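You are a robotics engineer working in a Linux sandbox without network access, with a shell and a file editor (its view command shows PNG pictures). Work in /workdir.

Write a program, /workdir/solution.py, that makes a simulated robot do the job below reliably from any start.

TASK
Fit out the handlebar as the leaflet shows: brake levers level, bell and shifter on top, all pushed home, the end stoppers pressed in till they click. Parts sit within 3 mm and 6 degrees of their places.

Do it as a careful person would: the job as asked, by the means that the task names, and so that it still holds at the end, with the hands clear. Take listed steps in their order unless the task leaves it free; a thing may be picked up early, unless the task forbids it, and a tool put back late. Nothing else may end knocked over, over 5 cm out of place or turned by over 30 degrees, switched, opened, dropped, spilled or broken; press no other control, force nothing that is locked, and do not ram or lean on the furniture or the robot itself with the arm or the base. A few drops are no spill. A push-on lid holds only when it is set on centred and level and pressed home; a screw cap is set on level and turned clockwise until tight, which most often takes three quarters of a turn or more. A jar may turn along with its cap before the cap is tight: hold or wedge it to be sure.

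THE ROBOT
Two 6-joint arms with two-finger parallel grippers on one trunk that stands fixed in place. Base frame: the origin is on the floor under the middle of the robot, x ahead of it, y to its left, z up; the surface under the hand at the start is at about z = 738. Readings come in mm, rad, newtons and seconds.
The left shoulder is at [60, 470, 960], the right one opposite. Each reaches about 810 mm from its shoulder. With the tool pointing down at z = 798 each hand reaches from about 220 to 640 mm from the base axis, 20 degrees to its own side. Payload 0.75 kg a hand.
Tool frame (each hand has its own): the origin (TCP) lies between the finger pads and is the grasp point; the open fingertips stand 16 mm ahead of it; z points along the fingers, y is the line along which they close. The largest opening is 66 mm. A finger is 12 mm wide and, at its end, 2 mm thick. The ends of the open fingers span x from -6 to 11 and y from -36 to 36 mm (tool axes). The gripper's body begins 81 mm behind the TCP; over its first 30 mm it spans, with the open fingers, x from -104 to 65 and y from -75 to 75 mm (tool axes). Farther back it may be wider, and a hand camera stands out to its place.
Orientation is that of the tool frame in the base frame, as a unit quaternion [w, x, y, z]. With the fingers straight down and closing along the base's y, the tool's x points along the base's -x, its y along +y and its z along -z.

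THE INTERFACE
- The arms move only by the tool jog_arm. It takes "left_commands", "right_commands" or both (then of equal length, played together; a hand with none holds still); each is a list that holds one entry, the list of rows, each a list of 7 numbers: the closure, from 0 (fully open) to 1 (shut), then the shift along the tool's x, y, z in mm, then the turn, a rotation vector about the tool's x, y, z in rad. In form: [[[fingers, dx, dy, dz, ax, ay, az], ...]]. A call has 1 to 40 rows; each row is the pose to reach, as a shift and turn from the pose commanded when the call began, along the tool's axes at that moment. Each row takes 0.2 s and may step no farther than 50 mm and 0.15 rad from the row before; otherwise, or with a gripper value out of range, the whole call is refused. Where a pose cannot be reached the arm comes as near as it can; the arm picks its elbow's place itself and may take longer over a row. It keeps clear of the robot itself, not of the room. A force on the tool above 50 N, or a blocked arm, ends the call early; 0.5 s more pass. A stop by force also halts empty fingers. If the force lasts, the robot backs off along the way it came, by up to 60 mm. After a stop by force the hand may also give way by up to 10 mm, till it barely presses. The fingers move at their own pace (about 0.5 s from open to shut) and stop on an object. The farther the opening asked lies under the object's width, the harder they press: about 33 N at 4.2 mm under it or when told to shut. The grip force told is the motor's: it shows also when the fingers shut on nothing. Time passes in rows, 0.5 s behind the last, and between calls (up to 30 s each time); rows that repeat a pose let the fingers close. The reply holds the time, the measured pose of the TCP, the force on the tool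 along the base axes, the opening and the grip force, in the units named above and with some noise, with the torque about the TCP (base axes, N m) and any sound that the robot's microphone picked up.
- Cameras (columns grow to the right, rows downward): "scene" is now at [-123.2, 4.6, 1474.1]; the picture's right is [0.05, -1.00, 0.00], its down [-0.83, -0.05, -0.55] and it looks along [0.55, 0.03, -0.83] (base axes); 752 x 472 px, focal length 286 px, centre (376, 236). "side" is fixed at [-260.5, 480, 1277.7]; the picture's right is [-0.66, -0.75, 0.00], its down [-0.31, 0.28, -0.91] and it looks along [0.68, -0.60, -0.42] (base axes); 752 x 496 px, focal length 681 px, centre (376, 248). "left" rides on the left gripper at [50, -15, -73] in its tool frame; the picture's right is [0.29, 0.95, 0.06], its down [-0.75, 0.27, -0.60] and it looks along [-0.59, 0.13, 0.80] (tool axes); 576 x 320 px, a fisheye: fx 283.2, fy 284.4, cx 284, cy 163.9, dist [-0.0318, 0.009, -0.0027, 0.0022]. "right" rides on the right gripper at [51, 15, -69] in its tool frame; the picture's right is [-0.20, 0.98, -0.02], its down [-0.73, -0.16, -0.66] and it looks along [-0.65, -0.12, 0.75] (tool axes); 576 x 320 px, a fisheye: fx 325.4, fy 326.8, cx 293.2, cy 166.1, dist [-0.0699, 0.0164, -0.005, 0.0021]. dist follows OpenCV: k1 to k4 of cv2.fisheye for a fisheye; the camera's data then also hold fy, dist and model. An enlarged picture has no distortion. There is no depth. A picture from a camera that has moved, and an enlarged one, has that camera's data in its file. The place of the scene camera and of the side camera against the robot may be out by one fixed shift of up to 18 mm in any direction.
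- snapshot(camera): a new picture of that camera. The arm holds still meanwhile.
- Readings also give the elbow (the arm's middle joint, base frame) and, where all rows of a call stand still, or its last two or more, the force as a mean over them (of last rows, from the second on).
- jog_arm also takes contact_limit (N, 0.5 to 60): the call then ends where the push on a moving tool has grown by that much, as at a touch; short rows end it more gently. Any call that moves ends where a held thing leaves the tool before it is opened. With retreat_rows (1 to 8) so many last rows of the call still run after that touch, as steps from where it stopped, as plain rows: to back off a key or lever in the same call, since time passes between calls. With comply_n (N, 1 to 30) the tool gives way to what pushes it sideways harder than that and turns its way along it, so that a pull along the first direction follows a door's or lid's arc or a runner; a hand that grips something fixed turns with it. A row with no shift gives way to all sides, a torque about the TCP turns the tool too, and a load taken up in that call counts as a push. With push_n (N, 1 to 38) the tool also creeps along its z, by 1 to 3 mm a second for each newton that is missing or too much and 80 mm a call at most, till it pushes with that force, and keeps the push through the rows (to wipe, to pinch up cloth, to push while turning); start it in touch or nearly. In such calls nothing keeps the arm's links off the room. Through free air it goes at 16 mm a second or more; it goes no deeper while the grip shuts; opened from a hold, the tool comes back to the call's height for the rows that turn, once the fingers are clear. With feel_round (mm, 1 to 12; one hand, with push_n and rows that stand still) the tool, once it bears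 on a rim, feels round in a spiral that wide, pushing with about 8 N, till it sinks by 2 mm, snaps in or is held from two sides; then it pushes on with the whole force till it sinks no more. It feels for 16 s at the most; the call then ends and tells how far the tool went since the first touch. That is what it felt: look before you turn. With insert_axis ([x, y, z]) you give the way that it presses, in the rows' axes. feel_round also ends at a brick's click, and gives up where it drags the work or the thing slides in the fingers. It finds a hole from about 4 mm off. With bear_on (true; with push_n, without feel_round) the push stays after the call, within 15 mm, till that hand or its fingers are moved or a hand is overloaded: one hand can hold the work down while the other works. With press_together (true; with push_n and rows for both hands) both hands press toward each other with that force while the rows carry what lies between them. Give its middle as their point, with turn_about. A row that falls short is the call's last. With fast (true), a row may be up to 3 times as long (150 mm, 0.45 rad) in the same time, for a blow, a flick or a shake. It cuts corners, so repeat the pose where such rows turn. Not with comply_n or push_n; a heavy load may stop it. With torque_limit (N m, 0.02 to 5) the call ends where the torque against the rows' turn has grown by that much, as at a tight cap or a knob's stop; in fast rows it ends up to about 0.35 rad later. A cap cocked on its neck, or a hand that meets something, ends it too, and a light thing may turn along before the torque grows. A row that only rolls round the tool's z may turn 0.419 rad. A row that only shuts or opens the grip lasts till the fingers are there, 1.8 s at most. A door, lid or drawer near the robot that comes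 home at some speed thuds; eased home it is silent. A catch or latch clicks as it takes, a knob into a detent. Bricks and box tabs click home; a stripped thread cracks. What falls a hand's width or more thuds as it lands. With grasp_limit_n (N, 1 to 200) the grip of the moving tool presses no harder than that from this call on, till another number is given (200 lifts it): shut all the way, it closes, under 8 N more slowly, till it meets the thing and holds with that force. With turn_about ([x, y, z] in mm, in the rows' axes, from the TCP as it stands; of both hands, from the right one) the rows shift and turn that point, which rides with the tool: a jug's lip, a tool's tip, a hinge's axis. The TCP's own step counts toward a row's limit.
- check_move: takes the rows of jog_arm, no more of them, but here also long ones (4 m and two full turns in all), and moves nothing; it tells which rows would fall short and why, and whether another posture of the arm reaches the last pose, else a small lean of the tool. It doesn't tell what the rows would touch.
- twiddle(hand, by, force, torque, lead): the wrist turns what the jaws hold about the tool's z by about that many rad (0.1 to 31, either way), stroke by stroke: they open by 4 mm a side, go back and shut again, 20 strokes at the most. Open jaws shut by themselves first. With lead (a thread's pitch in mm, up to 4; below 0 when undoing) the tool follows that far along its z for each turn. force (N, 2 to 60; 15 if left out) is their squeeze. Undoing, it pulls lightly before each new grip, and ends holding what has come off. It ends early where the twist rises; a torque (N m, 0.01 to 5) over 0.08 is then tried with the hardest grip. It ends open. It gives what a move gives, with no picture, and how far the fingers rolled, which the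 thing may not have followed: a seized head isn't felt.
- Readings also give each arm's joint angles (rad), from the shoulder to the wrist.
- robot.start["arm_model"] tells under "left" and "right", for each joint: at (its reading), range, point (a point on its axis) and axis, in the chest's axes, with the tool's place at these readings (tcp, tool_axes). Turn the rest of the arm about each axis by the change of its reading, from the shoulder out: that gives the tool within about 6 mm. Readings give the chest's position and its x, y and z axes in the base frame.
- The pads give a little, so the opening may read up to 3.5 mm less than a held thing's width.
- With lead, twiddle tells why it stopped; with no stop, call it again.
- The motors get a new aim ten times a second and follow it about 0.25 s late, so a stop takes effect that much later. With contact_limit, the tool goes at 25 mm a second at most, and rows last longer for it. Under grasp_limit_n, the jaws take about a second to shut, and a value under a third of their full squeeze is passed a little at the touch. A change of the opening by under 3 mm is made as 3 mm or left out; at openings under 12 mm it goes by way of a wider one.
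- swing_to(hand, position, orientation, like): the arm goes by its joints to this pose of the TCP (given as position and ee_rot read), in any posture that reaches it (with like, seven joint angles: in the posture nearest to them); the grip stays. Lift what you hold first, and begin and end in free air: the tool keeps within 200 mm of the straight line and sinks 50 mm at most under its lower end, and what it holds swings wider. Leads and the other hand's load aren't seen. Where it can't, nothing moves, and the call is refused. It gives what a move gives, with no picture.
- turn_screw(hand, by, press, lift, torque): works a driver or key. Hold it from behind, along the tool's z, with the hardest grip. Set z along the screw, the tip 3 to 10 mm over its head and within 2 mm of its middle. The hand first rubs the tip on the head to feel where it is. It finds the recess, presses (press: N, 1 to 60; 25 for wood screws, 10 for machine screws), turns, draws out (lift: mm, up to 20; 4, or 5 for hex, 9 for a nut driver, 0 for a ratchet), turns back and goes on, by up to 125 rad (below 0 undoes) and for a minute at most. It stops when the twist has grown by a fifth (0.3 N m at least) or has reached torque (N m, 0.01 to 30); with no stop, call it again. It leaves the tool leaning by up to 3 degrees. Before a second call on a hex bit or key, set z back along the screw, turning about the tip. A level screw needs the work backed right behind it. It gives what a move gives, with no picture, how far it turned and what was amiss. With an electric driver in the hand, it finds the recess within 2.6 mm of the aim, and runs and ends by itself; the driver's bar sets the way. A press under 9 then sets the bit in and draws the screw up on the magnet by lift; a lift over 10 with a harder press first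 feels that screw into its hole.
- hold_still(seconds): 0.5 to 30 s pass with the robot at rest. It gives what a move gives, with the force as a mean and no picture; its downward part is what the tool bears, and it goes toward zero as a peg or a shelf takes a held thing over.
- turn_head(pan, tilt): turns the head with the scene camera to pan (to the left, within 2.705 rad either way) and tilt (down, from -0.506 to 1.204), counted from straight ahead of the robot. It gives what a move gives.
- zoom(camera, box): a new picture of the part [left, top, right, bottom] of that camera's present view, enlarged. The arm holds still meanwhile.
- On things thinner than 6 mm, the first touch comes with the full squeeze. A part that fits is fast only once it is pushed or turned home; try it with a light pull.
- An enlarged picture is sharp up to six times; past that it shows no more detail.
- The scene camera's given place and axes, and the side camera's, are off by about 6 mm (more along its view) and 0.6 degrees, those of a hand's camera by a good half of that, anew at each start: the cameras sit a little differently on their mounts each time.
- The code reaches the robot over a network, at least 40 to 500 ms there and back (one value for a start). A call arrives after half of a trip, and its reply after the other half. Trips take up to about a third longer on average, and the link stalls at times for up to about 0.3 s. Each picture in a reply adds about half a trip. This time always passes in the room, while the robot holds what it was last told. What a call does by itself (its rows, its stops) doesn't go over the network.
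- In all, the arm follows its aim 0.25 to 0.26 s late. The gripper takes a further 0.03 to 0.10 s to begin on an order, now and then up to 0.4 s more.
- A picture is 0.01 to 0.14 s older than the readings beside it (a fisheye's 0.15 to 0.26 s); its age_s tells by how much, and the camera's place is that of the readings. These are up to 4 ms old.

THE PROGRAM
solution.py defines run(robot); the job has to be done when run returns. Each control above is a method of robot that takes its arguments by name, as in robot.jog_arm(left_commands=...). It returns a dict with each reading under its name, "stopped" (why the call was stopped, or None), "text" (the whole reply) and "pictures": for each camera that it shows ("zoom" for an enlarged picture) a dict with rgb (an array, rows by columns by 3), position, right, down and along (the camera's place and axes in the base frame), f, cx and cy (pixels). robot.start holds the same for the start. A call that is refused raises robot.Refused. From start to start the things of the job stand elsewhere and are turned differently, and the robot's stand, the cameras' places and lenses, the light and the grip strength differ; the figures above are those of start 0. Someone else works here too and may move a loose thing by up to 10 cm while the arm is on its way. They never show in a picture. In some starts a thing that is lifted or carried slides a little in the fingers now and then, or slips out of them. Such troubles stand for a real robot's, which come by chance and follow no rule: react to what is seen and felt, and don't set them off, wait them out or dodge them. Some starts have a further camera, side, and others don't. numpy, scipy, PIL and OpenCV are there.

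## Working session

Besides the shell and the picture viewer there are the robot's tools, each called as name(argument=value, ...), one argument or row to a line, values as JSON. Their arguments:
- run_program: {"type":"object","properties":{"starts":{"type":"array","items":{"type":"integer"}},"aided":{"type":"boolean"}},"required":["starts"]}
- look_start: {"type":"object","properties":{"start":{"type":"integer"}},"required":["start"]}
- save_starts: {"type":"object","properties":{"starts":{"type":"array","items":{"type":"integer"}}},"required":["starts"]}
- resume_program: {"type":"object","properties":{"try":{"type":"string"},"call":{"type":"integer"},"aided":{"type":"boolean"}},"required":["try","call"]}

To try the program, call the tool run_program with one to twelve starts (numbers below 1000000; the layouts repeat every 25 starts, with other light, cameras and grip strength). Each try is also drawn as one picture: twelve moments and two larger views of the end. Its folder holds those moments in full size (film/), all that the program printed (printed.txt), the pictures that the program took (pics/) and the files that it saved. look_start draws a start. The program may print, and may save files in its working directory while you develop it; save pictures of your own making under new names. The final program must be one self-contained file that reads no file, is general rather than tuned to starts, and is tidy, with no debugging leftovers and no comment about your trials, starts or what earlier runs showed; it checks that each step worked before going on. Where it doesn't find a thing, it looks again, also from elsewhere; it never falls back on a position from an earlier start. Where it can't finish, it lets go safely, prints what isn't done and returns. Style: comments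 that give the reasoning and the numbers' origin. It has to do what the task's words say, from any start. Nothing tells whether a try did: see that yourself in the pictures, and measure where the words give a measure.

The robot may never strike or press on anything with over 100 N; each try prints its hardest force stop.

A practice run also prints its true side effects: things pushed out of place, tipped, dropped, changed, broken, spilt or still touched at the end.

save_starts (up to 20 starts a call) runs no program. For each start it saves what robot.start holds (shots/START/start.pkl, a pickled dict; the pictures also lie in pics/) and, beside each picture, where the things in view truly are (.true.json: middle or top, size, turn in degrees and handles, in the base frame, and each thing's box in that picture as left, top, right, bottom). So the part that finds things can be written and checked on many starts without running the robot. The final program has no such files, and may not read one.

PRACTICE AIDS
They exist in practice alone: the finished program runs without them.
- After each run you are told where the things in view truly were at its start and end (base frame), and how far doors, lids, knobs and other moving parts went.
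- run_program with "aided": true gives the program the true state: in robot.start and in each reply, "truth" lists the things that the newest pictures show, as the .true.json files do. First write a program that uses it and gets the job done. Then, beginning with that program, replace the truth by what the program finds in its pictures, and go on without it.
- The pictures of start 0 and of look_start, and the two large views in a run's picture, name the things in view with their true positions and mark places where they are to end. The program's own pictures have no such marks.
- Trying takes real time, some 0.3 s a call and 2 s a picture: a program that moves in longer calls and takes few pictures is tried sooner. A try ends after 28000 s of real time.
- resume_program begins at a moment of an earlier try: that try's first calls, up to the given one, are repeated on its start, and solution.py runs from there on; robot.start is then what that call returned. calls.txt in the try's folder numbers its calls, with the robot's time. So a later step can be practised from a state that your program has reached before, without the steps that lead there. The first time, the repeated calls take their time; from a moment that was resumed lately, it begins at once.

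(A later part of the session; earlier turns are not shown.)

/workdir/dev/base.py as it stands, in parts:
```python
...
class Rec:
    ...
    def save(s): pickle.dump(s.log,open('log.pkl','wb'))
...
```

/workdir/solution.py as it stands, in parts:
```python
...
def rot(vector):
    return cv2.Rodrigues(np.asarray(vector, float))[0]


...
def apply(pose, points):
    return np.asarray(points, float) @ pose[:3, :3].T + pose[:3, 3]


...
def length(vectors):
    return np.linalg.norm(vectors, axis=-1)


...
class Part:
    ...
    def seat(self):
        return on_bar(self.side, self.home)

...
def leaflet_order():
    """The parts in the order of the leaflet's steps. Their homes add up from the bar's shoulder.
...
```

run_program(
  starts=[102,104,107,109,110,115,123,124,143,145,146,147],
  aided=false,
)

```text
start 102: the program ran to its end; ended at 880 s after 443 calls; force stops 0; side effects: none; picture: runs/047_start102/film.png
truly, at the start (base frame, mm): grip collar middle [262.0, 211.0, 780.0], turned 14.0 degrees; handlebar grip middle [238.0, 306.0, 780.0], turned -166.0 degrees; grip collar middle [318.0, -7.0, 780.0], turned 14.0 degrees; handlebar grip middle [342.0, -102.0, 780.0], turned -166.0 degrees; brake lever middle [344.0, 305.0, 782.0], turned 16.0 degrees; bicycle bell middle [338.0, 182.0, 786.0], turned 14.0 degrees; bar end stopper middle [280.0, 143.0, 780.0], turned 14.0 degrees; brake lever middle [438.0, -55.0, 784.0], turned 10.0 degrees; thumb shifter middle [364.0, 53.0, 781.0], turned 14.0 degrees; bar end stopper middle [301.0, 61.0, 780.0], turned 14.0 degrees; handlebar stand middle [467.0, 147.0, 827.0], turned -76.0 degrees; folded yellow jersey middle [595.0, -602.0, 775.0], turned -75.0 degrees; yellow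 cycling jersey middle [619.0, -334.0, 779.0], its own corners (two of the hem, then the upper outer ends) [[657.0, -386.0, 746.0], [599.0, -349.0, 746.0], [603.0, -229.0, 746.0], [651.0, -301.0, 745.0]], the middle of its top edge [636.0, -313.0, 821.0], 17% lying open; folded yellow jersey middle [602.0, -596.0, 755.0], turned -77.0 degrees; handlebar board middle [399.0, 130.0, 759.0], turned -76.0 degrees; rusty bearing middle [576.0, 386.0, 768.0], turned 104.0 degrees
truly, at the end (base frame, mm): grip collar middle [459.0, 264.0, 872.0], turned 14.0 degrees; handlebar grip middle [445.0, 318.0, 872.0], turned -166.0 degrees; grip collar middle [516.0, 38.0, 872.0], turned 14.0 degrees; handlebar grip middle [529.0, -15.0, 872.0], turned -166.0 degrees; brake lever middle [483.0, 276.0, 872.0], turned 14.0 degrees; bicycle bell middle [458.0, 252.0, 883.0], turned 14.0 degrees; bar end stopper middle [434.0, 364.0, 873.0], turned 14.0 degrees; brake lever middle [543.0, 39.0, 873.0], turned 14.0 degrees; thumb shifter middle [502.0, 48.0, 879.0], turned 14.0 degrees; bar end stopper middle [540.0, -61.0, 873.0], turned 14.0 degrees; rusty bearing middle [576.0, 386.0, 768.0], turned 104.0 degrees; yellow cycling jersey middle [619.0, -334.0, 779.0], its own corners (two of the hem, then the upper outer ends) [[657.0, -386.0, 746.0], [599.0, -349.0, 746.0], [603.0, -229.0, 746.0], [651.0, -301.0, 745.0]], the middle of its top edge [636.0, -313.0, 821.0], 17% lying open; handlebar stand middle [469.0, 147.0, 827.0], turned -76.0 degrees; scrap tray middle [607.0, 492.0, 758.0], turned -82.0 degrees; folded yellow jersey middle [595.0, -602.0, 775.0], turned -75.0 degrees; folded yellow jersey middle [602.0, -596.0, 755.0], turned -77.0 degrees
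The handlebar is fitted out.

start 104: the program ran to its end; ended at 982 s after 427 calls; force stops 0; side effects: none; picture: runs/047_start104/film.png
truly, at the start (base frame, mm): grip collar middle [292.0, 236.0, 772.0], turned 5.0 degrees; handlebar grip middle [284.0, 335.0, 772.0], turned -175.0 degrees; grip collar middle [311.0, 8.0, 772.0], turned 5.0 degrees; handlebar grip middle [319.0, -91.0, 772.0], turned -175.0 degrees; brake lever middle [391.0, 322.0, 777.0], turned 9.0 degrees; bicycle bell middle [361.0, 219.0, 779.0], turned 17.0 degrees; bar end stopper middle [298.0, 165.0, 772.0], turned 5.0 degrees; brake lever middle [424.0, -61.0, 777.0], turned 2.0 degrees; thumb shifter middle [363.0, 37.0, 774.0], turned 3.0 degrees; bar end stopper middle [305.0, 79.0, 772.0], turned 5.0 degrees; handlebar stand middle [487.0, 137.0, 820.0], turned -85.0 degrees; handlebar board middle [415.0, 131.0, 752.0], turned -85.0 degrees; rusty bearing middle [633.0, 355.0, 760.0], turned 95.0 degrees
truly, at the end (base frame, mm): grip collar middle [497.0, 258.0, 866.0], turned 5.0 degrees; handlebar grip middle [492.0, 314.0, 866.0], turned -175.0 degrees; grip collar middle [519.0, 22.0, 866.0], turned 5.0 degrees; handlebar grip middle [524.0, -34.0, 866.0], turned -175.0 degrees; brake lever middle [524.0, 266.0, 866.0], turned 5.0 degrees; bicycle bell middle [495.0, 245.0, 878.0], turned 5.0 degrees; bar end stopper middle [488.0, 362.0, 867.0], turned 5.0 degrees; brake lever middle [546.0, 18.0, 867.0], turned 5.0 degrees; thumb shifter middle [507.0, 33.0, 873.0], turned 5.0 degrees; bar end stopper middle [528.0, -82.0, 867.0], turned 5.0 degrees; yellow cycling jersey middle [556.0, -362.0, 771.0], its own corners (two of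 the hem, then the upper outer ends) [[585.0, -420.0, 738.0], [534.0, -374.0, 738.0], [558.0, -256.0, 738.0], [593.0, -335.0, 737.0]], the middle of its top edge [576.0, -345.0, 813.0], 17% lying open; folded yellow jersey middle [488.0, -623.0, 767.0], turned -84.0 degrees; folded yellow jersey middle [496.0, -618.0, 747.0], turned -87.0 degrees; handlebar stand middle [489.0, 138.0, 820.0], turned -85.0 degrees; rusty bearing middle [633.0, 355.0, 760.0], turned 95.0 degrees; handlebar board middle [417.0, 132.0, 752.0], turned -85.0 degrees
The handlebar is fitted out.

start 107: the program ran to its end; ended at 852 s after 447 calls; force stops 0; side effects: none; picture: runs/047_start107/film.png
truly, at the start (base frame, mm): grip collar middle [293.0, 24.0, 776.0], turned 0.0 degrees; handlebar grip middle [293.0, 125.0, 776.0], turned -180.0 degrees; grip collar middle [294.0, -208.0, 776.0], turned 0.0 degrees; handlebar grip middle [294.0, -310.0, 776.0], turned -180.0 degrees; brake lever middle [412.0, 98.0, 779.0], turned 6.0 degrees; bicycle bell middle [362.0, -25.0, 782.0], turned 0.0 degrees; bar end stopper middle [293.0, -48.0, 776.0], turned 0.0 degrees; brake lever middle [401.0, -287.0, 780.0], turned -4.0 degrees; thumb shifter middle [355.0, -160.0, 778.0], turned 0.0 degrees; bar end stopper middle [293.0, -136.0, 776.0], turned 0.0 degrees; handlebar stand middle [482.0, -92.0, 824.0], turned -90.0 degrees; handlebar board middle [409.0, -92.0, 755.0], turned -90.0 degrees; rusty bearing middle [644.0, 113.0, 763.0], turned 90.0 degrees
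truly, at the end (base frame, mm): grip collar middle [505.0, 26.0, 871.0], turned 1.0 degrees; handlebar grip middle [504.0, 84.0, 871.0], turned -179.0 degrees; grip collar middle [507.0, -214.0, 871.0], turned 1.0 degrees; handlebar grip middle [508.0, -271.0, 871.0], turned -179.0 degrees; brake lever middle [532.0, 33.0, 872.0], turned 1.0 degrees; bicycle bell middle [501.0, 14.0, 883.0], turned 1.0 degrees; bar end stopper middle [503.0, 132.0, 872.0], turned 1.0 degrees; brake lever middle [535.0, -220.0, 872.0], turned 1.0 degrees; thumb shifter middle [496.0, -202.0, 878.0], turned 1.0 degrees; bar end stopper middle [509.0, -320.0, 872.0], turned 1.0 degrees; yellow cycling jersey middle [508.0, -596.0, 774.0], its own corners (two of the hem, then the upper outer ends) [[533.0, -656.0, 741.0], [486.0, -605.0, 741.0], [519.0, -490.0, 741.0], [548.0, -572.0, 740.0]], the middle of its top edge [530.0, -580.0, 816.0], 17% lying open; handlebar stand middle [487.0, -94.0, 824.0], turned -89.0 degrees
The handlebar is fitted out.

start 109: the program ran to its end; ended at 929 s after 469 calls; force stops 0; side effects: none; picture: runs/047_start109/film.png
truly, at the start (base frame, mm): grip collar middle [327.0, 131.0, 784.0], turned 4.0 degrees; handlebar grip middle [320.0, 234.0, 784.0], turned -176.0 degrees; grip collar middle [343.0, -105.0, 784.0], turned 4.0 degrees; handlebar grip middle [350.0, -209.0, 784.0], turned -176.0 degrees; brake lever middle [431.0, 219.0, 788.0], turned 8.0 degrees; bicycle bell middle [400.0, 86.0, 790.0], turned 4.0 degrees; bar end stopper middle [332.0, 57.0, 784.0], turned 4.0 degrees; brake lever middle [458.0, -178.0, 788.0], turned 0.0 degrees; thumb shifter middle [402.0, -52.0, 785.0], turned 4.0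 degrees; bar end stopper middle [338.0, -32.0, 784.0], turned 4.0 degrees; handlebar board middle [453.0, 21.0, 762.0], turned -86.0 degrees; handlebar stand middle [527.0, 26.0, 833.0], turned -86.0 degrees
truly, at the end (base frame, mm): grip collar middle [542.0, 151.0, 881.0], turned 4.0 degrees; handlebar grip middle [538.0, 209.0, 881.0], turned -176.0 degrees; grip collar middle [559.0, -95.0, 881.0], turned 4.0 degrees; handlebar grip middle [563.0, -153.0, 881.0], turned -176.0 degrees; brake lever middle [569.0, 159.0, 881.0], turned 4.0 degrees; bicycle bell middle [539.0, 138.0, 893.0], turned 4.0 degrees; bar end stopper middle [534.0, 258.0, 882.0], turned 4.0 degrees; brake lever middle [588.0, -99.0, 882.0], turned 4.0 degrees; thumb shifter middle [547.0, -83.0, 888.0], turned 4.0 degrees; bar end stopper middle [567.0, -202.0, 882.0], turned 4.0 degrees; yellow cycling jersey middle [586.0, -475.0, 781.0], its own corners (two of the hem, then the upper outer ends) [[615.0, -533.0, 748.0], [565.0, -486.0, 748.0], [590.0, -369.0, 748.0], [624.0, -448.0, 747.0]], the middle of its top edge [607.0, -458.0, 823.0], 17% lying open
The handlebar is fitted out.

start 110: the program ran to its end; ended at 943 s after 486 calls; force stops 0; side effects: none; picture: runs/047_start110/film.png
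truly, at the start (base frame, mm): grip collar middle [286.0, 63.0, 775.0], turned 13.0 degrees; handlebar grip middle [262.0, 162.0, 775.0], turned -167.0 degrees; grip collar middle [340.0, -164.0, 775.0], turned 13.0 degrees; handlebar grip middle [364.0, -264.0, 775.0], turned -167.0 degrees; brake lever middle [373.0, 166.0, 779.0], turned 18.0 degrees; bicycle bell middle [364.0, 31.0, 781.0], turned 13.0 degrees; bar end stopper middle [303.0, -8.0, 775.0], turned 13.0 degrees; brake lever middle [464.0, -217.0, 779.0], turned 9.0 degrees; thumb shifter middle [403.0, -126.0, 777.0], turned 12.0 degrees; bar end stopper middle [323.0, -94.0, 775.0], turned 13.0 degrees; handlebar stand middle [498.0, -7.0, 824.0], turned -77.0 degrees; handlebar board middle [427.0, -24.0, 754.0], turned -77.0 degrees
truly, at the end (base frame, mm): grip collar middle [491.0, 114.0, 871.0], turned 13.0 degrees; handlebar grip middle [478.0, 170.0, 871.0], turned -167.0 degrees; grip collar middle [547.0, -122.0, 871.0], turned 13.0 degrees; handlebar grip middle [560.0, -178.0, 871.0], turned -167.0 degrees; brake lever middle [517.0, 127.0, 871.0], turned 13.0 degrees; bicycle bell middle [490.0, 101.0, 883.0], turned 13.0 degrees; bar end stopper middle [467.0, 218.0, 871.0], turned 13.0 degrees; brake lever middle [575.0, -121.0, 872.0], turned 13.0 degrees; thumb shifter middle [533.0, -112.0, 878.0], turned 13.0 degrees; bar end stopper middle [572.0, -225.0, 871.0], turned 13.0 degrees; scrap tray middle [582.0, 346.0, 751.0], turned -35.0 degrees; yellow cycling jersey middle [640.0, -490.0, 773.0], its own corners (two of the hem, then the upper outer ends) [[678.0, -543.0, 739.0], [620.0, -505.0, 739.0], [626.0, -385.0, 739.0], [672.0, -458.0, 739.0]], the middle of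 its top edge [657.0, -470.0, 815.0], 17% lying open; rusty bearing middle [607.0, 231.0, 762.0], turned 103.0 degrees
The handlebar is fitted out.

start 115: the program ran to its end; ended at 1088 s after 470 calls; force stops 0; side effects: none; picture: runs/047_start115/film.png
truly, at the start (base frame, mm): grip collar middle [340.0, 178.0, 778.0], turned -8.0 degrees; handlebar grip middle [354.0, 281.0, 778.0], turned 172.0 degrees; grip collar middle [306.0, -57.0, 778.0], turned -8.0 degrees; handlebar grip middle [292.0, -160.0, 778.0], turned 172.0 degrees; brake lever middle [460.0, 243.0, 782.0], turned -4.0 degrees; bicycle bell middle [403.0, 141.0, 785.0], turned -13.0 degrees; bar end stopper middle [329.0, 105.0, 778.0], turned -8.0 degrees; brake lever middle [404.0, -153.0, 782.0], turned -12.0 degrees; thumb shifter middle [375.0, -17.0, 780.0], turned -8.0 degrees; bar end stopper middle [317.0, 16.0, 778.0], turned -8.0 degrees; handlebar stand middle [514.0, 33.0, 828.0], turned -98.0 degrees; handlebar board middle [441.0, 44.0, 756.0], turned -98.0 degrees
truly, at the end (base frame, mm): grip collar middle [555.0, 152.0, 876.0], turned -8.0 degrees; handlebar grip middle [563.0, 210.0, 876.0], turned 172.0 degrees; grip collar middle [519.0, -92.0, 876.0], turned -8.0 degrees; handlebar grip middle [511.0, -150.0, 876.0], turned 172.0 degrees; brake lever middle [583.0, 154.0, 876.0], turned -8.0 degrees; bicycle bell middle [549.0, 140.0, 888.0], turned -8.0 degrees; bar end stopper middle [570.0, 259.0, 876.0], turned -8.0 degrees; brake lever middle [546.0, -102.0, 876.0], turned -8.0 degrees; thumb shifter middle [510.0, -77.0, 883.0], turned -8.0 degrees; bar end stopper middle [504.0, -199.0, 876.0], turned -8.0 degrees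; yellow cycling jersey middle [467.0, -469.0, 776.0], its own corners (two of the hem, then the upper outer ends) [[483.0, -532.0, 742.0], [444.0, -475.0, 742.0], [493.0, -366.0, 742.0], [509.0, -451.0, 742.0]], the middle of its top edge [491.0, -456.0, 817.0], 17% lying open; folded yellow jersey middle [343.0, -708.0, 772.0], turned -97.0 degrees; folded yellow jersey middle [352.0, -705.0, 751.0], turned -99.0 degrees
The handlebar is fitted out.

start 123: the program ran to its end; ended at 1026 s after 448 calls; force stops 0; side effects: none; picture: runs/047_start123/film.png
truly, at the start (base frame, mm): grip collar middle [292.0, 228.0, 769.0], turned 9.0 degrees; handlebar grip middle [277.0, 329.0, 769.0], turned -171.0 degrees; grip collar middle [327.0, -5.0, 769.0], turned 9.0 degrees; handlebar grip middle [342.0, -107.0, 769.0], turned -171.0 degrees; brake lever middle [388.0, 323.0, 773.0], turned 13.0 degrees; bicycle bell middle [368.0, 190.0, 775.0], turned 9.0 degrees; bar end stopper middle [303.0, 155.0, 769.0], turned 9.0 degrees; brake lever middle [447.0, -68.0, 773.0], turned 5.0 degrees; thumb shifter middle [381.0, 53.0, 770.0], turned 9.0 degrees; bar end stopper middle [316.0, 67.0, 769.0], turned 9.0 degrees; folded yellow jersey middle [548.0, -619.0, 763.0], turned -80.0 degrees; yellow cycling jersey middle [599.0, -354.0, 767.0], its own corners (two of the hem, then the upper outer ends) [[632.0, -410.0, 733.0], [578.0, -367.0, 733.0], [594.0, -248.0, 733.0], [634.0, -325.0, 733.0]], the middle of its top edge [618.0, -336.0, 809.0], 17% lying open; folded yellow jersey middle [556.0, -613.0, 742.0], turned -83.0 degrees; handlebar stand middle [498.0, 140.0, 818.0], turned -81.0 degrees; handlebar board middle [426.0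, 129.0, 747.0], turned -81.0 degrees
truly, at the end (base frame, mm): grip collar middle [501.0, 266.0, 865.0], turned 9.0 degrees; handlebar grip middle [491.0, 323.0, 866.0], turned -171.0 degrees; grip collar middle [541.0, 25.0, 865.0], turned 9.0 degrees; handlebar grip middle [550.0, -33.0, 866.0], turned -170.0 degrees; brake lever middle [527.0, 276.0, 866.0], turned 9.0 degrees; bicycle bell middle [499.0, 253.0, 877.0], turned 9.0 degrees; bar end stopper middle [483.0, 372.0, 866.0], turned 9.0 degrees; brake lever middle [569.0, 23.0, 866.0], turned 9.0 degrees; thumb shifter middle [528.0, 36.0, 873.0], turned 9.0 degrees; bar end stopper middle [558.0, -81.0, 866.0], turned 9.0 degrees; yellow cycling jersey middle [599.0, -354.0, 767.0], its own corners (two of the hem, then the upper outer ends) [[632.0, -410.0, 733.0], [578.0, -367.0, 733.0], [594.0, -248.0, 733.0], [634.0, -325.0, 733.0]], the middle of its top edge [618.0, -336.0, 809.0], 17% lying open; folded yellow jersey middle [548.0, -619.0, 763.0], turned -80.0 degrees; handlebar stand middle [502.0, 142.0, 818.0], turned -81.0 degrees; rusty bearing middle [628.0, 367.0, 755.0], turned 99.0 degrees; scrap tray middle [612.0, 470.0, 745.0], turned -90.0 degrees; folded yellow jersey middle [556.0, -613.0, 742.0], turned -83.0 degrees
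The handlebar is fitted out.

start 124: the program ran to its end; ended at 852 s after 444 calls; force stops 0; side effects: none; picture: runs/047_start124/film.png
truly, at the start (base frame, mm): grip collar middle [342.0, 49.0, 783.0], turned -178.0 degrees; handlebar grip middle [343.0, 148.0, 783.0], turned 179.0 degrees; grip collar middle [337.0, -177.0, 783.0], turned -1.0 degrees; handlebar grip middle [335.0, -276.0, 783.0], turned 179.0 degrees; brake lever middle [448.0, 124.0, 788.0], turned 3.0 degrees; bicycle bell middle [407.0, 1.0, 790.0], turned -1.0 degrees; bar end stopper middle [340.0, -21.0, 783.0], turned -1.0 degrees; brake lever middle [441.0, -256.0, 788.0], turned -5.0 degrees; thumb shifter middle [398.0, -131.0, 785.0], turned -1.0 degrees; bar end stopper middle [339.0, -107.0, 783.0], turned -1.0 degrees; handlebar stand middle [523.0, -67.0, 831.0], turned -91.0 degrees; handlebar board middle [452.0, -66.0, 763.0], turned -91.0 degrees
truly, at the end (base frame, mm): grip collar middle [544.0, 48.0, 876.0], turned 179.0 degrees; handlebar grip middle [544.0, 105.0, 876.0], turned 179.0 degrees; grip collar middle [542.0, -187.0, 876.0], turned 0.0 degrees; handlebar grip middle [541.0, -242.0, 876.0], turned 180.0 degrees; brake lever middle [570.0, 54.0, 876.0], turned 0.0 degrees; bicycle bell middle [539.0, 36.0, 888.0], turned 0.0 degrees; bar end stopper middle [544.0, 151.0, 877.0], turned 0.0 degrees; brake lever middle [568.0, -193.0, 876.0], turned 0.0 degrees; thumb shifter middle [531.0, -174.0, 883.0], turned 0.0 degrees; bar end stopper middle [541.0, -290.0, 877.0], turned 0.0 degrees; yellow cycling jersey middle [542.0, -572.0, 783.0], its own corners (two of the hem, then the upper outer ends) [[565.0, -632.0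, 749.0], [519.0, -581.0, 749.0], [554.0, -466.0, 749.0], [581.0, -548.0, 749.0]], the middle of its top edge [563.0, -556.0, 824.0], 17% lying open
The handlebar is fitted out.

start 143: the program ran to its end; ended at 968 s after 468 calls; force stops 0; side effects: none; picture: runs/047_start143/film.png
truly, at the start (base frame, mm): grip collar middle [337.0, 216.0, 778.0], turned 12.0 degrees; handlebar grip middle [315.0, 314.0, 778.0], turned -168.0 degrees; grip collar middle [385.0, -6.0, 778.0], turned 12.0 degrees; handlebar grip middle [406.0, -104.0, 778.0], turned -168.0 degrees; brake lever middle [423.0, 315.0, 783.0], turned 17.0 degrees; bicycle bell middle [412.0, 184.0, 785.0], turned 12.0 degrees; bar end stopper middle [352.0, 147.0, 778.0], turned 12.0 degrees; brake lever middle [513.0, -52.0, 781.0], turned -5.0 degrees; thumb shifter middle [448.0, 34.0, 780.0], turned -1.0 degrees; bar end stopper middle [370.0, 63.0, 778.0], turned 12.0 degrees; handlebar stand middle [542.0, 144.0, 826.0], turned -78.0 degrees; handlebar board middle [472.0, 129.0, 757.0], turned -78.0 degrees; rusty bearing middle [658.0, 379.0, 766.0], turned 102.0 degrees
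truly, at the end (base frame, mm): grip collar middle [537.0, 264.0, 872.0], turned 13.0 degrees; handlebar grip middle [524.0, 319.0, 872.0], turned -167.0 degrees; grip collar middle [591.0, 34.0, 872.0], turned 13.0 degrees; handlebar grip middle [604.0, -21.0, 872.0], turned -167.0 degrees; brake lever middle [561.0, 276.0, 871.0], turned 13.0 degrees; bicycle bell middle [535.0, 251.0, 883.0], turned 13.0 degrees; bar end stopper middle [513.0, 365.0, 872.0], turned 13.0 degrees; brake lever middle [618.0, 34.0, 873.0], turned 13.0 degrees; thumb shifter middle [577.0, 43.0, 879.0], turned 13.0 degrees; bar end stopper middle [614.0, -67.0, 872.0], turned 13.0 degrees; handlebar stand middle [545.0, 145.0, 826.0], turned -77.0 degrees; rusty bearing middle [658.0, 379.0, 766.0], turned 102.0 degrees; yellow cycling jersey middle [675.0, -342.0, 777.0], its own corners (two of the hem, then the upper outer ends) [[712.0, -395.0, 744.0], [656.0, -356.0, 744.0], [664.0, -236.0, 744.0], [709.0, -310.0, 743.0]], the middle of its top edge [693.0, -322.0, 819.0], 17% lying open; handlebar board middle [474.0, 130.0, 757.0], turned -78.0 degrees
right lever, attempt 1: it is not where it should be
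The handlebar is fitted out.

start 145: the program ran to its end; ended at 1243 s after 573 calls; force stops 0; side effects: none; picture: runs/047_start145/film.png
truly, at the start (base frame, mm): grip collar middle [303.0, 96.0, 770.0], turned 1.0 degrees; handlebar grip middle [301.0, 200.0, 770.0], turned -179.0 degrees; grip collar middle [308.0, -141.0, 770.0], turned 1.0 degrees; handlebar grip middle [310.0, -245.0, 770.0], turned -179.0 degrees; brake lever middle [412.0, 179.0, 774.0], turned 5.0 degrees; bicycle bell middle [374.0, 48.0, 776.0], turned 1.0 degrees; bar end stopper middle [305.0, 23.0, 770.0], turned 1.0 degrees; brake lever middle [420.0, -220.0, 774.0], turned -3.0 degrees; thumb shifter middle [370.0, -90.0, 772.0], turned 1.0 degrees; bar end stopper middle [306.0, -67.0, 770.0], turned 1.0 degrees; handlebar stand middle [498.0, -18.0, 820.0], turned -89.0 degrees; handlebar board middle [424.0, -20.0, 748.0], turned -89.0 degrees; rusty bearing middle [655.0, 190.0, 756.0], turned 91.0 degrees
truly, at the end (base frame, mm): grip collar middle [521.0, 109.0, 868.0], turned 1.0 degrees; handlebar grip middle [520.0, 168.0, 868.0], turned -179.0 degrees; grip collar middle [526.0, -137.0, 867.0], turned 1.0 degrees; handlebar grip middle [527.0, -195.0, 868.0], turned -179.0 degrees; brake lever middle [549.0, 116.0, 868.0], turned 1.0 degrees; bicycle bell middle [517.0, 96.0, 879.0], turned 1.0 degrees; bar end stopper middle [519.0, 218.0, 868.0], turned 1.0 degrees; brake lever middle [554.0, -143.0, 867.0], turned 1.0 degrees; thumb shifter middle [515.0, -124.0, 874.0], turned 1.0 degrees; bar end stopper middle [528.0, -245.0, 868.0], turned 1.0 degrees; yellow cycling jersey middle [533.0, -522.0, 767.0], its own corners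 (two of the hem, then the upper outer ends) [[559.0, -581.0, 734.0], [511.0, -532.0, 734.0], [542.0, -416.0, 734.0], [572.0, -497.0, 733.0]], the middle of its top edge [554.0, -505.0, 809.0], 17% lying open
right shifter, attempt 1: it sticks
right shifter, attempt 2: the fingers did not shut on it squarely
The handlebar is fitted out.

start 146: the program ran to its end; ended at 1000 s after 449 calls; force stops 0; side effects: none; picture: runs/047_start146/film.png
truly, at the start (base frame, mm): grip collar middle [344.0, 127.0, 784.0], turned -7.0 degrees; handlebar grip middle [355.0, 225.0, 784.0], turned 173.0 degrees; grip collar middle [318.0, -97.0, 784.0], turned -7.0 degrees; handlebar grip middle [307.0, -195.0, 784.0], turned 173.0 degrees; brake lever middle [457.0, 191.0, 788.0], turned -2.0 degrees; bicycle bell middle [405.0, 73.0, 790.0], turned -7.0 degrees; bar end stopper middle [336.0, 57.0, 784.0], turned -7.0 degrees; brake lever middle [414.0, -186.0, 788.0], turned -11.0 degrees; thumb shifter middle [392.0, -78.0, 786.0], turned -18.0 degrees; bar end stopper middle [326.0, -28.0, 784.0], turned -7.0 degrees; handlebar stand middle [513.0, -6.0, 831.0], turned -97.0 degrees; handlebar board middle [443.0, 2.0, 763.0], turned -97.0 degrees
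truly, at the end (base frame, mm): grip collar middle [545.0, 109.0, 877.0], turned -6.0 degrees; handlebar grip middle [551.0, 164.0, 877.0], turned 174.0 degrees; grip collar middle [520.0, -124.0, 877.0], turned -6.0 degrees; handlebar grip middle [514.0, -180.0, 877.0], turned 174.0 degrees; brake lever middle [572.0, 112.0, 877.0], turned -6.0 degrees; bicycle bell middle [539.0, 97.0, 888.0], turned -6.0 degrees; bar end stopper middle [556.0, 211.0, 877.0], turned -6.0 degrees; brake lever middle [545.0, -133.0, 877.0], turned -6.0 degrees; thumb shifter middle [510.0, -111.0, 883.0], turned -6.0 degrees; bar end stopper middle [509.0, -227.0, 877.0], turned -6.0 degrees; yellow cycling jersey middle [484.0, -510.0, 783.0], its own corners (two of the hem, then the upper outer ends) [[501.0, -572.0, 750.0], [460.0, -517.0, 750.0], [507.0, -406.0, 750.0], [525.0, -490.0, 749.0]], the middle of its top edge [507.0, -497.0, 825.0], 17% lying open; folded yellow jersey middle [366.0, -752.0, 780.0], turned -95.0 degrees
right collar, attempt 1: it is not home
The handlebar is fitted out.

start 147: the program ran to its end; ended at 834 s after 437 calls; force stops 0; side effects: none; picture: runs/047_start147/film.png
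truly, at the start (base frame, mm): grip collar middle [332.0, 163.0, 767.0], turned -1.0 degrees; handlebar grip middle [334.0, 262.0, 767.0], turned 179.0 degrees; grip collar middle [329.0, -64.0, 767.0], turned -1.0 degrees; handlebar grip middle [327.0, -163.0, 767.0], turned 179.0 degrees; brake lever middle [439.0, 239.0, 772.0], turned 3.0 degrees; bicycle bell middle [398.0, 115.0, 774.0], turned -1.0 degrees; bar end stopper middle [331.0, 92.0, 767.0], turned 0.0 degrees; brake lever middle [433.0, -143.0, 772.0], turned -5.0 degrees; thumb shifter middle [390.0, -18.0, 769.0], turned -1.0 degrees; bar end stopper middle [330.0, 7.0, 767.0], turned -1.0 degrees; handlebar stand middle [515.0, 47.0, 815.0], turned -91.0 degrees; handlebar board middle [444.0, 48.0, 747.0], turned -91.0 degrees
truly, at the end (base frame, mm): grip collar middle [534.0, 164.0, 861.0], turned 0.0 degrees; handlebar grip middle [534.0, 220.0, 861.0], turned 180.0 degrees; grip collar middle [533.0, -72.0, 861.0], turned 0.0 degrees; handlebar grip middle [533.0, -127.0, 861.0], turned 180.0 degrees; brake lever middle [561.0, 170.0, 860.0], turned 0.0 degrees; bicycle bell middle [530.0, 152.0, 872.0], turned 0.0 degrees; bar end stopper middle [534.0, 267.0, 861.0], turned 0.0 degrees; brake lever middle [560.0, -77.0, 861.0], turned 0.0 degrees; thumb shifter middle [522.0, -59.0, 867.0], turned 0.0 degrees; bar end stopper middle [533.0, -175.0, 861.0], turned 0.0 degrees; yellow cycling jersey middle [535.0, -457.0, 767.0], its own corners (two of the hem, then the upper outer ends) [[559.0, -518.0, 733.0], [513.0, -467.0, 733.0], [548.0, -352.0, 733.0], [575.0, -434.0, 733.0]], the middle of its top edge [557.0, -442.0, 808.0], 17% lying open; folded yellow jersey middle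 [442.0, -710.0, 763.0], turned -90.0 degrees; folded yellow jersey middle [451.0, -706.0, 742.0], turned -92.0 degrees
The handlebar is fitted out.
```

save_starts(
  starts=[100,102,104,107,109,110,115,123,124,143,145,146,147],
)

```text
shots/100: start.pkl, pics/000_scene.true.json, pics/000_right.true.json, pics/000_left.true.json, pics/000_side.true.json
shots/102: start.pkl, pics/000_scene.true.json, pics/000_right.true.json, pics/000_left.true.json, pics/000_side.true.json
shots/104: start.pkl, pics/000_scene.true.json, pics/000_right.true.json, pics/000_left.true.json, pics/000_side.true.json
shots/107: start.pkl, pics/000_scene.true.json, pics/000_right.true.json, pics/000_left.true.json, pics/000_side.true.json
shots/109: start.pkl, pics/000_scene.true.json, pics/000_right.true.json, pics/000_left.true.json, pics/000_side.true.json
shots/110: start.pkl, pics/000_scene.true.json, pics/000_right.true.json, pics/000_left.true.json, pics/000_side.true.json
shots/115: start.pkl, pics/000_scene.true.json, pics/000_right.true.json, pics/000_left.true.json, pics/000_side.true.json
shots/123: start.pkl, pics/000_scene.true.json, pics/000_right.true.json, pics/000_left.true.json, pics/000_side.true.json
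shots/124: start.pkl, pics/000_scene.true.json, pics/000_right.true.json, pics/000_left.true.json, pics/000_side.true.json
shots/143: start.pkl, pics/000_scene.true.json, pics/000_right.true.json, pics/000_left.true.json, pics/000_side.true.json
shots/145: start.pkl, pics/000_scene.true.json, pics/000_right.true.json, pics/000_left.true.json, pics/000_side.true.json
shots/146: start.pkl, pics/000_scene.true.json, pics/000_right.true.json, pics/000_left.true.json, pics/000_side.true.json
shots/147: start.pkl, pics/000_scene.true.json, pics/000_right.true.json, pics/000_left.true.json, pics/000_side.true.json
```

View /workdir/runs/047_start145/film.png

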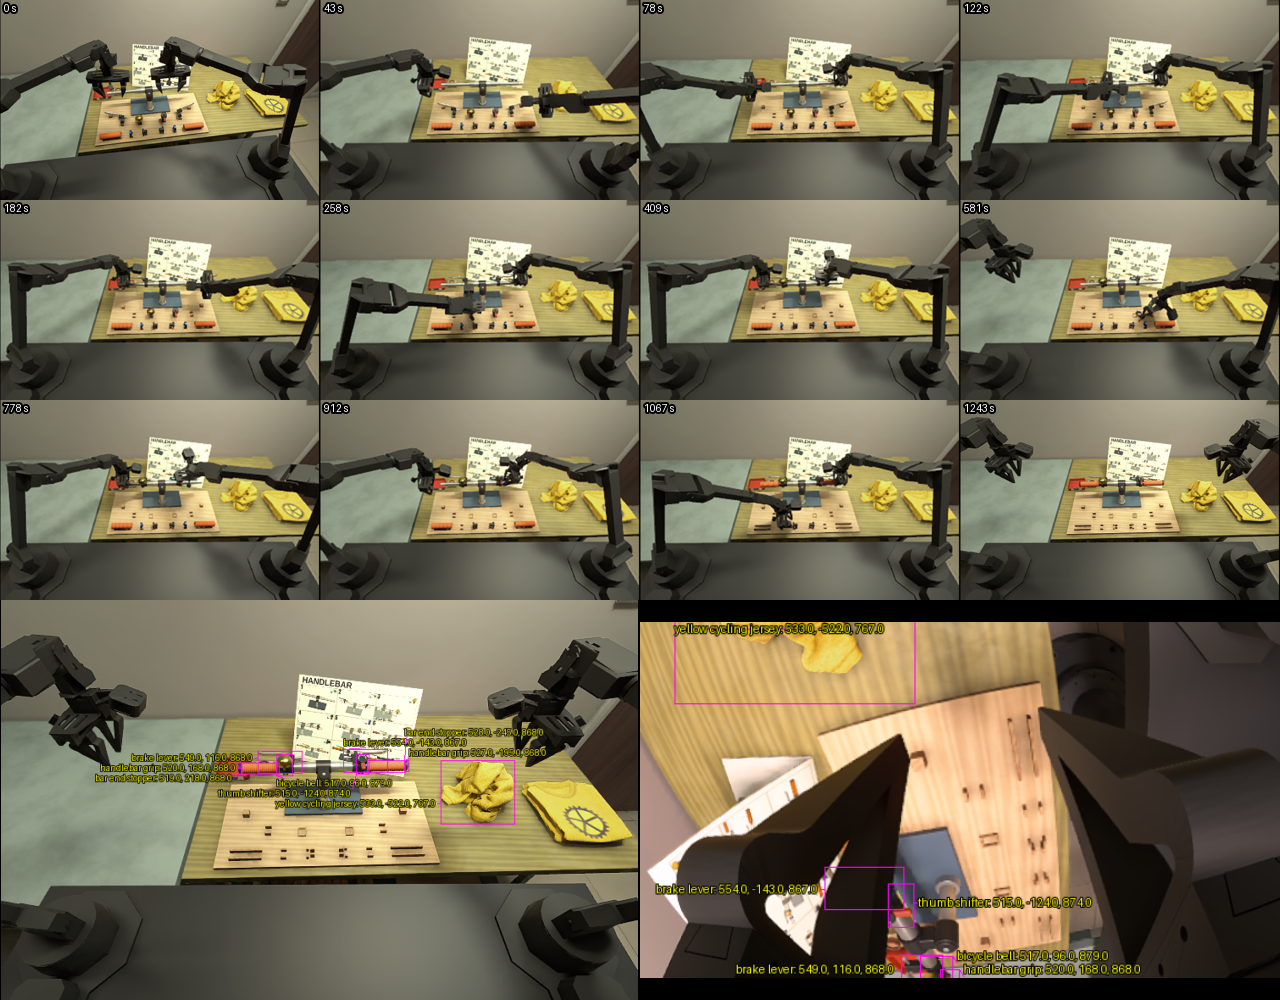

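```bash
cd /workdir && python - <<'E'
import json
d=json.load(open('shots/145/pics/000_scene.true.json'))
print(json.dumps(d)[:2500])
E
```

```text
{"time_s": 0.0, "things": [{"name": "grip collar", "centre": [303.0, 96.0, 770.0], "size": [31.0, 31.0, 10.0], "yaw": 1.0, "tilt": 90, "foot_top_z": [754.0, 785.0], "box": [304, 307, 311, 321]}, {"name": "handlebar grip", "centre": [301.0, 200.0, 770.0], "size": [31.0, 31.0, 107.0], "yaw": -179.0, "tilt": 90, "foot_top_z": [754.0, 785.0], "box": [233, 310, 286, 330]}, {"name": "grip collar", "centre": [308.0, -141.0, 770.0], "size": [31.0, 31.0, 10.0], "yaw": 1.0, "tilt": 90, "foot_top_z": [754.0, 785.0], "box": [408, 295, 415, 309]}, {"name": "handlebar grip", "centre": [310.0, -245.0, 770.0], "size": [31.0, 31.0, 107.0], "yaw": -179.0, "tilt": 90, "foot_top_z": [754.0, 785.0], "box": [431, 288, 480, 306]}, {"name": "brake lever", "centre": [412.0, 179.0, 774.0], "size": [87.0, 31.0, 134.0], "yaw": 5.0, "tilt": 72, "foot_top_z": [724.0, 825.0], "box": [246, 263, 301, 292]}, {"name": "bicycle bell", "centre": [374.0, 48.0, 776.0], "size": [53.0, 64.0, 44.0], "yaw": 1.0, "tilt": 90, "foot_top_z": [744.0, 809.0], "box": [318, 270, 337, 293]}, {"name": "bar end stopper", "centre": [305.0, 23.0, 770.0], "size": [31.0, 31.0, 27.0], "yaw": 1.0, "tilt": 90, "foot_top_z": [754.0, 785.0], "box": [334, 304, 347, 318]}, {"name": "brake lever", "centre": [420.0, -220.0, 774.0], "size": [87.0, 31.0, 134.0], "yaw": -3.0, "tilt": 72, "foot_top_z": [724.0, 825.0], "box": [409, 241, 457, 277]}, {"name": "thumb shifter", "centre": [370.0, -90.0, 772.0], "size": [56.0, 54.0, 34.0], "yaw": 1.0, "tilt": 90, "foot_top_z": [744.0, 799.0], "box": [379, 266, 393, 287]}, {"name": "bar end stopper", "centre": [306.0, -67.0, 770.0], "size": [31.0, 31.0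, 27.0], "yaw": 1.0, "tilt": 90, "foot_top_z": [754.0, 785.0], "box": [374, 298, 386, 312]}, {"name": "handlebar stand", "centre": [498.0, -18.0, 820.0], "size": [237.0, 129.0, 150.0], "yaw": -89.0, "tilt": 0, "foot_top_z": [744.0, 895.0], "box": [308, 203, 401, 273]}, {"name": "handlebar board", "centre": [424.0, -20.0, 748.0], "size": [613.0, 307.0, 31.0], "yaw": -89.0, "tilt": 0, "foot_top_z": [732.0, 764.0], "box": [223, 219, 492, 346]}, {"name": "rusty bearing", "centre": [655.0, 190.0, 756.0], "size": [39.0, 39.0, 7.0], "yaw": 91.0, "tilt": 0, "foot_top_z": [753.0, 759.0], "box": [270, 207, 284, 215]}]}
```

```bash
cd /workdir && cat > dev/measure_end.py <<'E'
import json, glob, sys
import numpy as np
sys.path.insert(0, '.')
import solution as S
# order: L collar, L grip, R collar, R grip, L lever, bell, L stopper, R lever, shifter, R stopper
ends = {
100: "548 80 872 549 138 872 544 -164 872 543 -221 872 576 86 872 544 68 883 550 187 872 572 -170 872 533 -151 879 542 -271 872",
102: "459 264 872 445 318 872 516 38 872 529 -15 872 483 276 872 458 252 883 434 364 873 543 39 873 502 48 879 540 -61 873",
104: "497 258 866 492 314 866 519 22 866 524 -34 866 524 266 866 495 245 878 488 362 867 546 18 867 507 33 873 528 -82 867",
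107: "505 26 871 504 84 871 507 -214 871 508 -271 871 532 33 872 501 14 883 503 132 872 535 -220 872 496 -202 878 509 -320 872",
109: "542 151 881 538 209 881 559 -95 881 563 -153 881 569 159 881 539 138 893 534 258 882 588 -99 882 547 -83 888 567 -202 882",
110: "491 114 871 478 170 871 547 -122 871 560 -178 871 517 127 871 490 101 883 467 218 871 575 -121 872 533 -112 878 572 -225 871",
115: "555 152 876 563 210 876 519 -92 876 511 -150 876 583 154 876 549 140 888 570 259 876 546 -102 876 510 -77 883 504 -199 876",
123: "501 266 865 491 323 866 541 25 865 550 -33 866 527 276 866 499 253 877 483 372 866 569 23 866 528 36 873 558 -81 866",
124: "544 48 876 544 105 876 542 -187 876 541 -242 876 570 54 876 539 36 888 544 151 877 568 -193 876 531 -174 883 541 -290 877",
143: "537 264 872 524 319 872 591 34 872 604 -21 872 561 276 871 535 251 883 513 365 872 618 34 873 577 43 879 614 -67 872",
145: "521 109 868 520 168 868 526 -137 867 527 -195 868 549 116 868 517 96 879 519 218 868 554 -143 867 515 -124 874 528 -245 868",
146: "545 109 877 551 164 877 520 -124 877 514 -180 877 572 112 877 539 97 888 556 211 877 545 -133 877 510 -111 883 509 -227 877",
147: "534 164 861 534 220 861 533 -72 861 533 -127 861 561 170 860 530 152 872 534 267 861 560 -77 861 522 -59 867 533 -175 861",
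}
names = ['left collar','left grip','right collar','right grip','left lever','left bell','left stopper','right lever','right shifter','right stopper']
parts = {p.name: p for p in S.leaflet_order()}
ideal = np.array([S.apply(parts[n].seat(), parts[n].shape.middle) - S.BAR for n in names])
for s, text in ends.items():
    size = [t['size'][0] for f in glob.glob(f'shots/{s}/pics/*.true.json') for t in json.load(open(f))['things'] if t['name'] == 'handlebar board'][0] / 620
    p = np.array(text.split(), float).reshape(-1, 3); q = ideal * size
    a, b = q - q.mean(0), p - p.mean(0)
    yaw = np.arctan2(np.sum(a[:,0]*b[:,1]-a[:,1]*b[:,0]), np.sum(a[:,:2]*b[:,:2]))
    e = b @ S.rot(yaw * S.Z) - a
    axis_z = p[[0,1,2,3,6,9], 2].mean()
    rolls = np.degrees(np.arctan2(p[[4,7], 2] - axis_z, q[4,0]))
    print(s, f'size {size:.3f} worst {S.length(e).max():.1f} mm ({names[S.length(e).argmax()]}) along', np.round(e[:,1]*np.sign(q[:,1]),1), 'lever roll', np.round(rolls,1))
E
python dev/measure_end.py; for d in runs/046_* runs/047_*; do echo "$d: $(tr '\n' '|' < $d/printed.txt)"; done; cmp solution.py runs/047_start147/solution.py && echo same file; ls runs/047_start147/film
```

```text
100 size 0.979 worst 1.7 mm (right lever) along [-0.3  0.3  0.2 -0.2 -1.1  0.8 -0.3 -1.5  0.6  0.3] lever roll [0. 0.]
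102 size 0.935 worst 1.7 mm (left lever) along [-0.5  0.4  0.3  0.1 -1.6  0.7  0.3 -1.  -0.2 -0. ] lever roll [-0.7  1.5]
104 size 0.952 worst 1.7 mm (left lever) along [ 0.   0.5 -0.3  0.1 -1.5  0.1  0.4 -0.9  0.5  0.1] lever roll [-0.7  1.4]
107 size 0.966 worst 1.3 mm (right lever) along [-0.6  0.8 -0.3  0.1 -1.   0.5 -0.2 -1.1  0.6  0.1] lever roll [1.4 1.4]
109 size 0.987 worst 1.4 mm (right lever) along [ 0.2  0.5  0.2  0.5 -1.   0.8 -0.4 -1.   0.7 -0.3] lever roll [-0.7  1.4]
110 size 0.974 worst 1.8 mm (right lever) along [-0.5 -0.1  0.   0.4 -0.9  0.3 -0.2 -1.6  0.2 -0.4] lever roll [0.  2.1]
115 size 0.989 worst 1.3 mm (left lever) along [-0.1  0.6  0.1  0.7 -1.3  0.6 -0.  -1.1 -0.1  0.1] lever roll [0. 0.]
123 size 0.981 worst 1.6 mm (left lever) along [-0.   0.4 -0.2  1.  -1.6  0.7  0.4 -0.9  0.  -0. ] lever roll [0.7 0.7]
124 size 0.942 worst 1.6 mm (left grip) along [-0.3  1.5  0.4  0.2 -1.   0.4 -0.2 -0.7  0.2  0.5] lever roll [-0.7 -0.7]
143 size 0.950 worst 1.6 mm (left lever) along [-0.3  0.5 -0.3  0.5 -1.1  0.3 -0.3 -1.1  0.5 -0.5] lever roll [-2.2  2.2]
145 size 0.989 worst 1.4 mm (left lever) along [-0.5  0.6 -0.   0.  -1.3 -0.1  0.5 -0.8  0.1 -0. ] lever roll [ 0.3 -1.7]
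146 size 0.940 worst 1.1 mm (right lever) along [ 0.2  0.4 -0.4  0.8 -0.8  0.3  0.1 -1.   0.4  0.5] lever roll [0. 0.]
147 size 0.945 worst 1.6 mm (right lever) along [-0.2  0.4  0.5  0.1 -1.   0.6 -0.4 -1.6  0.2  0.2] lever roll [-2.2  0. ]
runs/046_start100: The handlebar is fitted out.|
runs/047_start102: The handlebar is fitted out.|
runs/047_start104: The handlebar is fitted out.|
runs/047_start107: The handlebar is fitted out.|
runs/047_start109: The handlebar is fitted out.|
runs/047_start110: The handlebar is fitted out.|
runs/047_start115: The handlebar is fitted out.|
runs/047_start123: The handlebar is fitted out.|
runs/047_start124: The handlebar is fitted out.|
runs/047_start143: right lever, attempt 1: it is not where it should be|The handlebar is fitted out.|
runs/047_start145: right shifter, attempt 1: it sticks|right shifter, attempt 2: the fingers did not shut on it squarely|The handlebar is fitted out.|
runs/047_start146: right collar, attempt 1: it is not home|The handlebar is fitted out.|
runs/047_start147: The handlebar is fitted out.|
same file
00_0s.png
01_39s.png
02_64s.png
03_107s.png
04_136s.png
05_195s.png
06_250s.png
07_352s.png
08_437s.png
09_610s.png
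10_714s.png
11_834s.png
```

```bash
cd /workdir && python - <<'E'
import glob
from PIL import Image, ImageDraw
ds = sorted(glob.glob('runs/046_*') + glob.glob('runs/047_*'))
sheet = Image.new('RGB', (4*440, 4*300))
for i, d in enumerate(ds):
    im = Image.open(sorted(glob.glob(d + '/film/*.png'))[-1]).convert('RGB')
    w, h = im.size
    im = im.crop((int(w*.22), int(h*.22), int(w*.74), int(h*.78))).resize((440, 300), Image.LANCZOS)
    ImageDraw.Draw(im).text((4, 4), d.split('start')[1], fill='red')
    sheet.paste(im, (i % 4 * 440, i // 4 * 300))
sheet.save('v/final_ends.png')
E
```

```text
(no output)
```

View /workdir/v/final_ends.png

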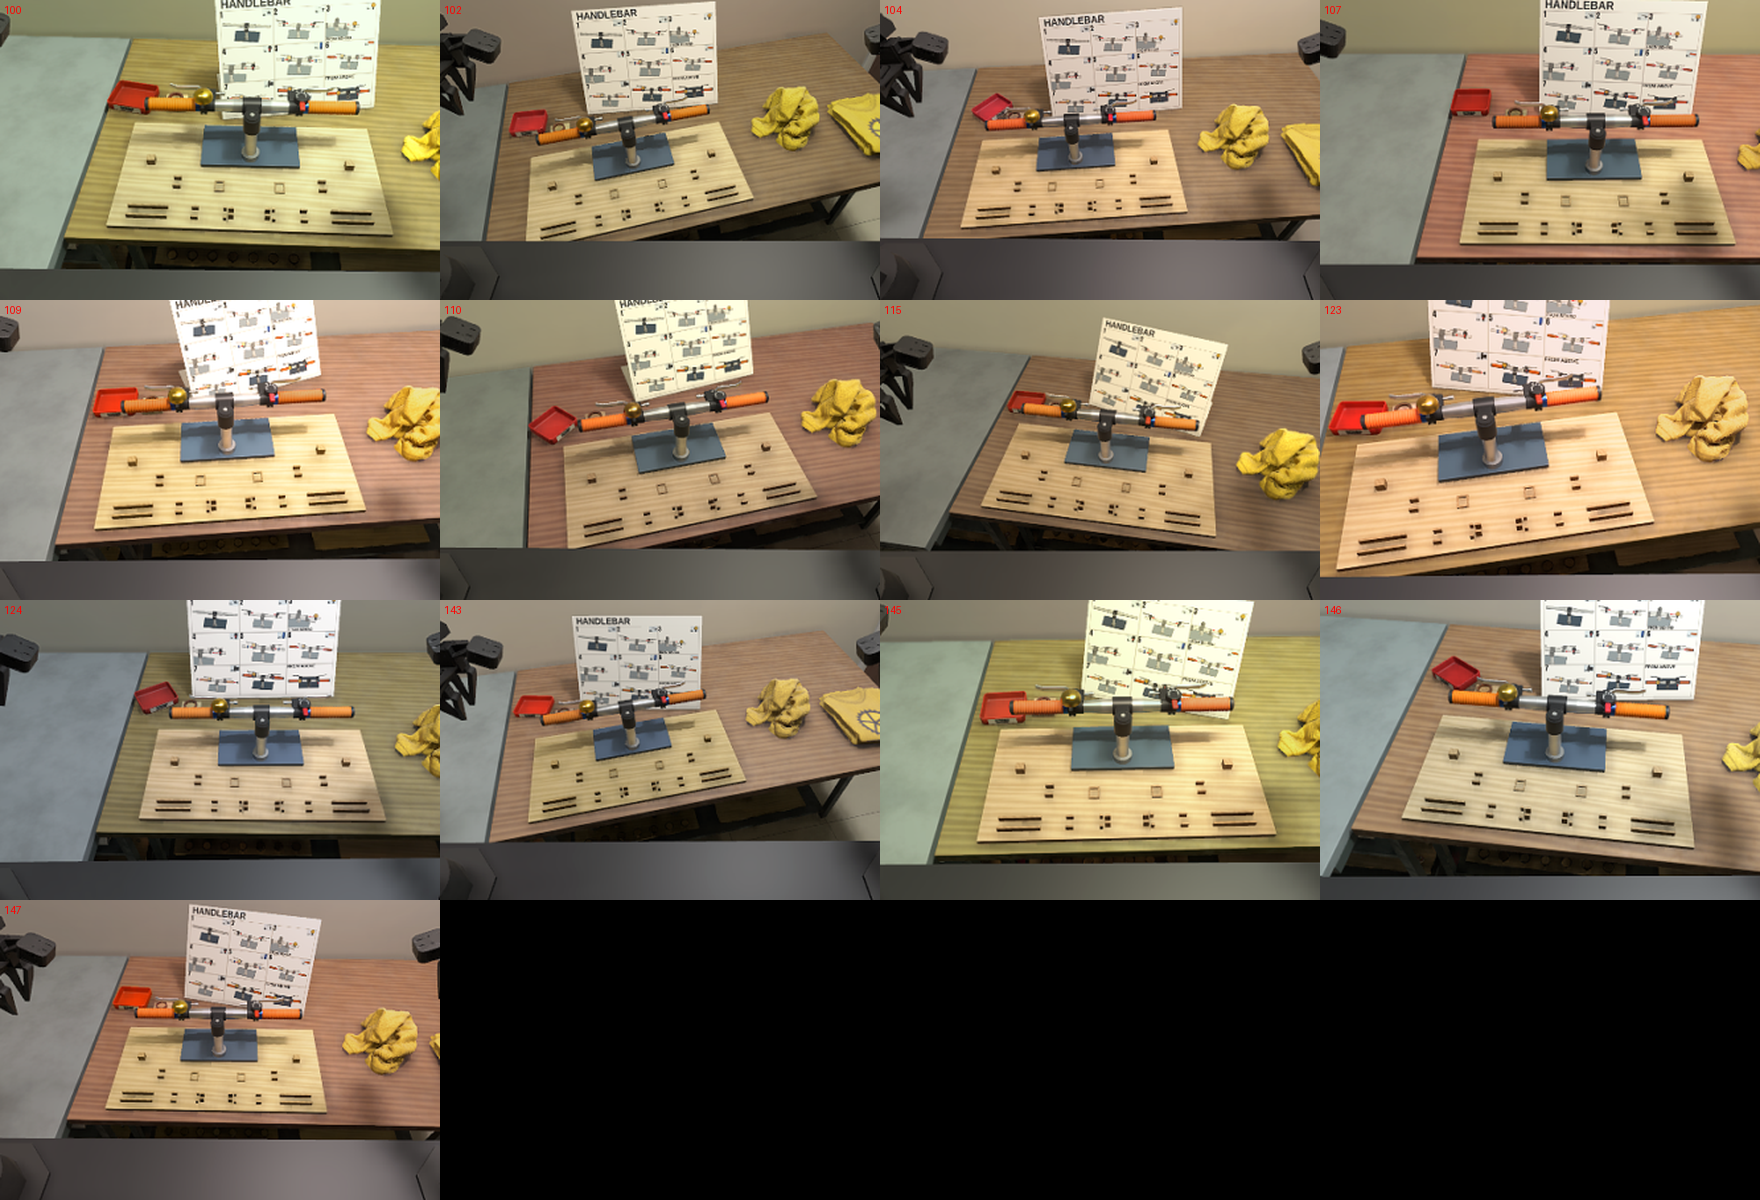

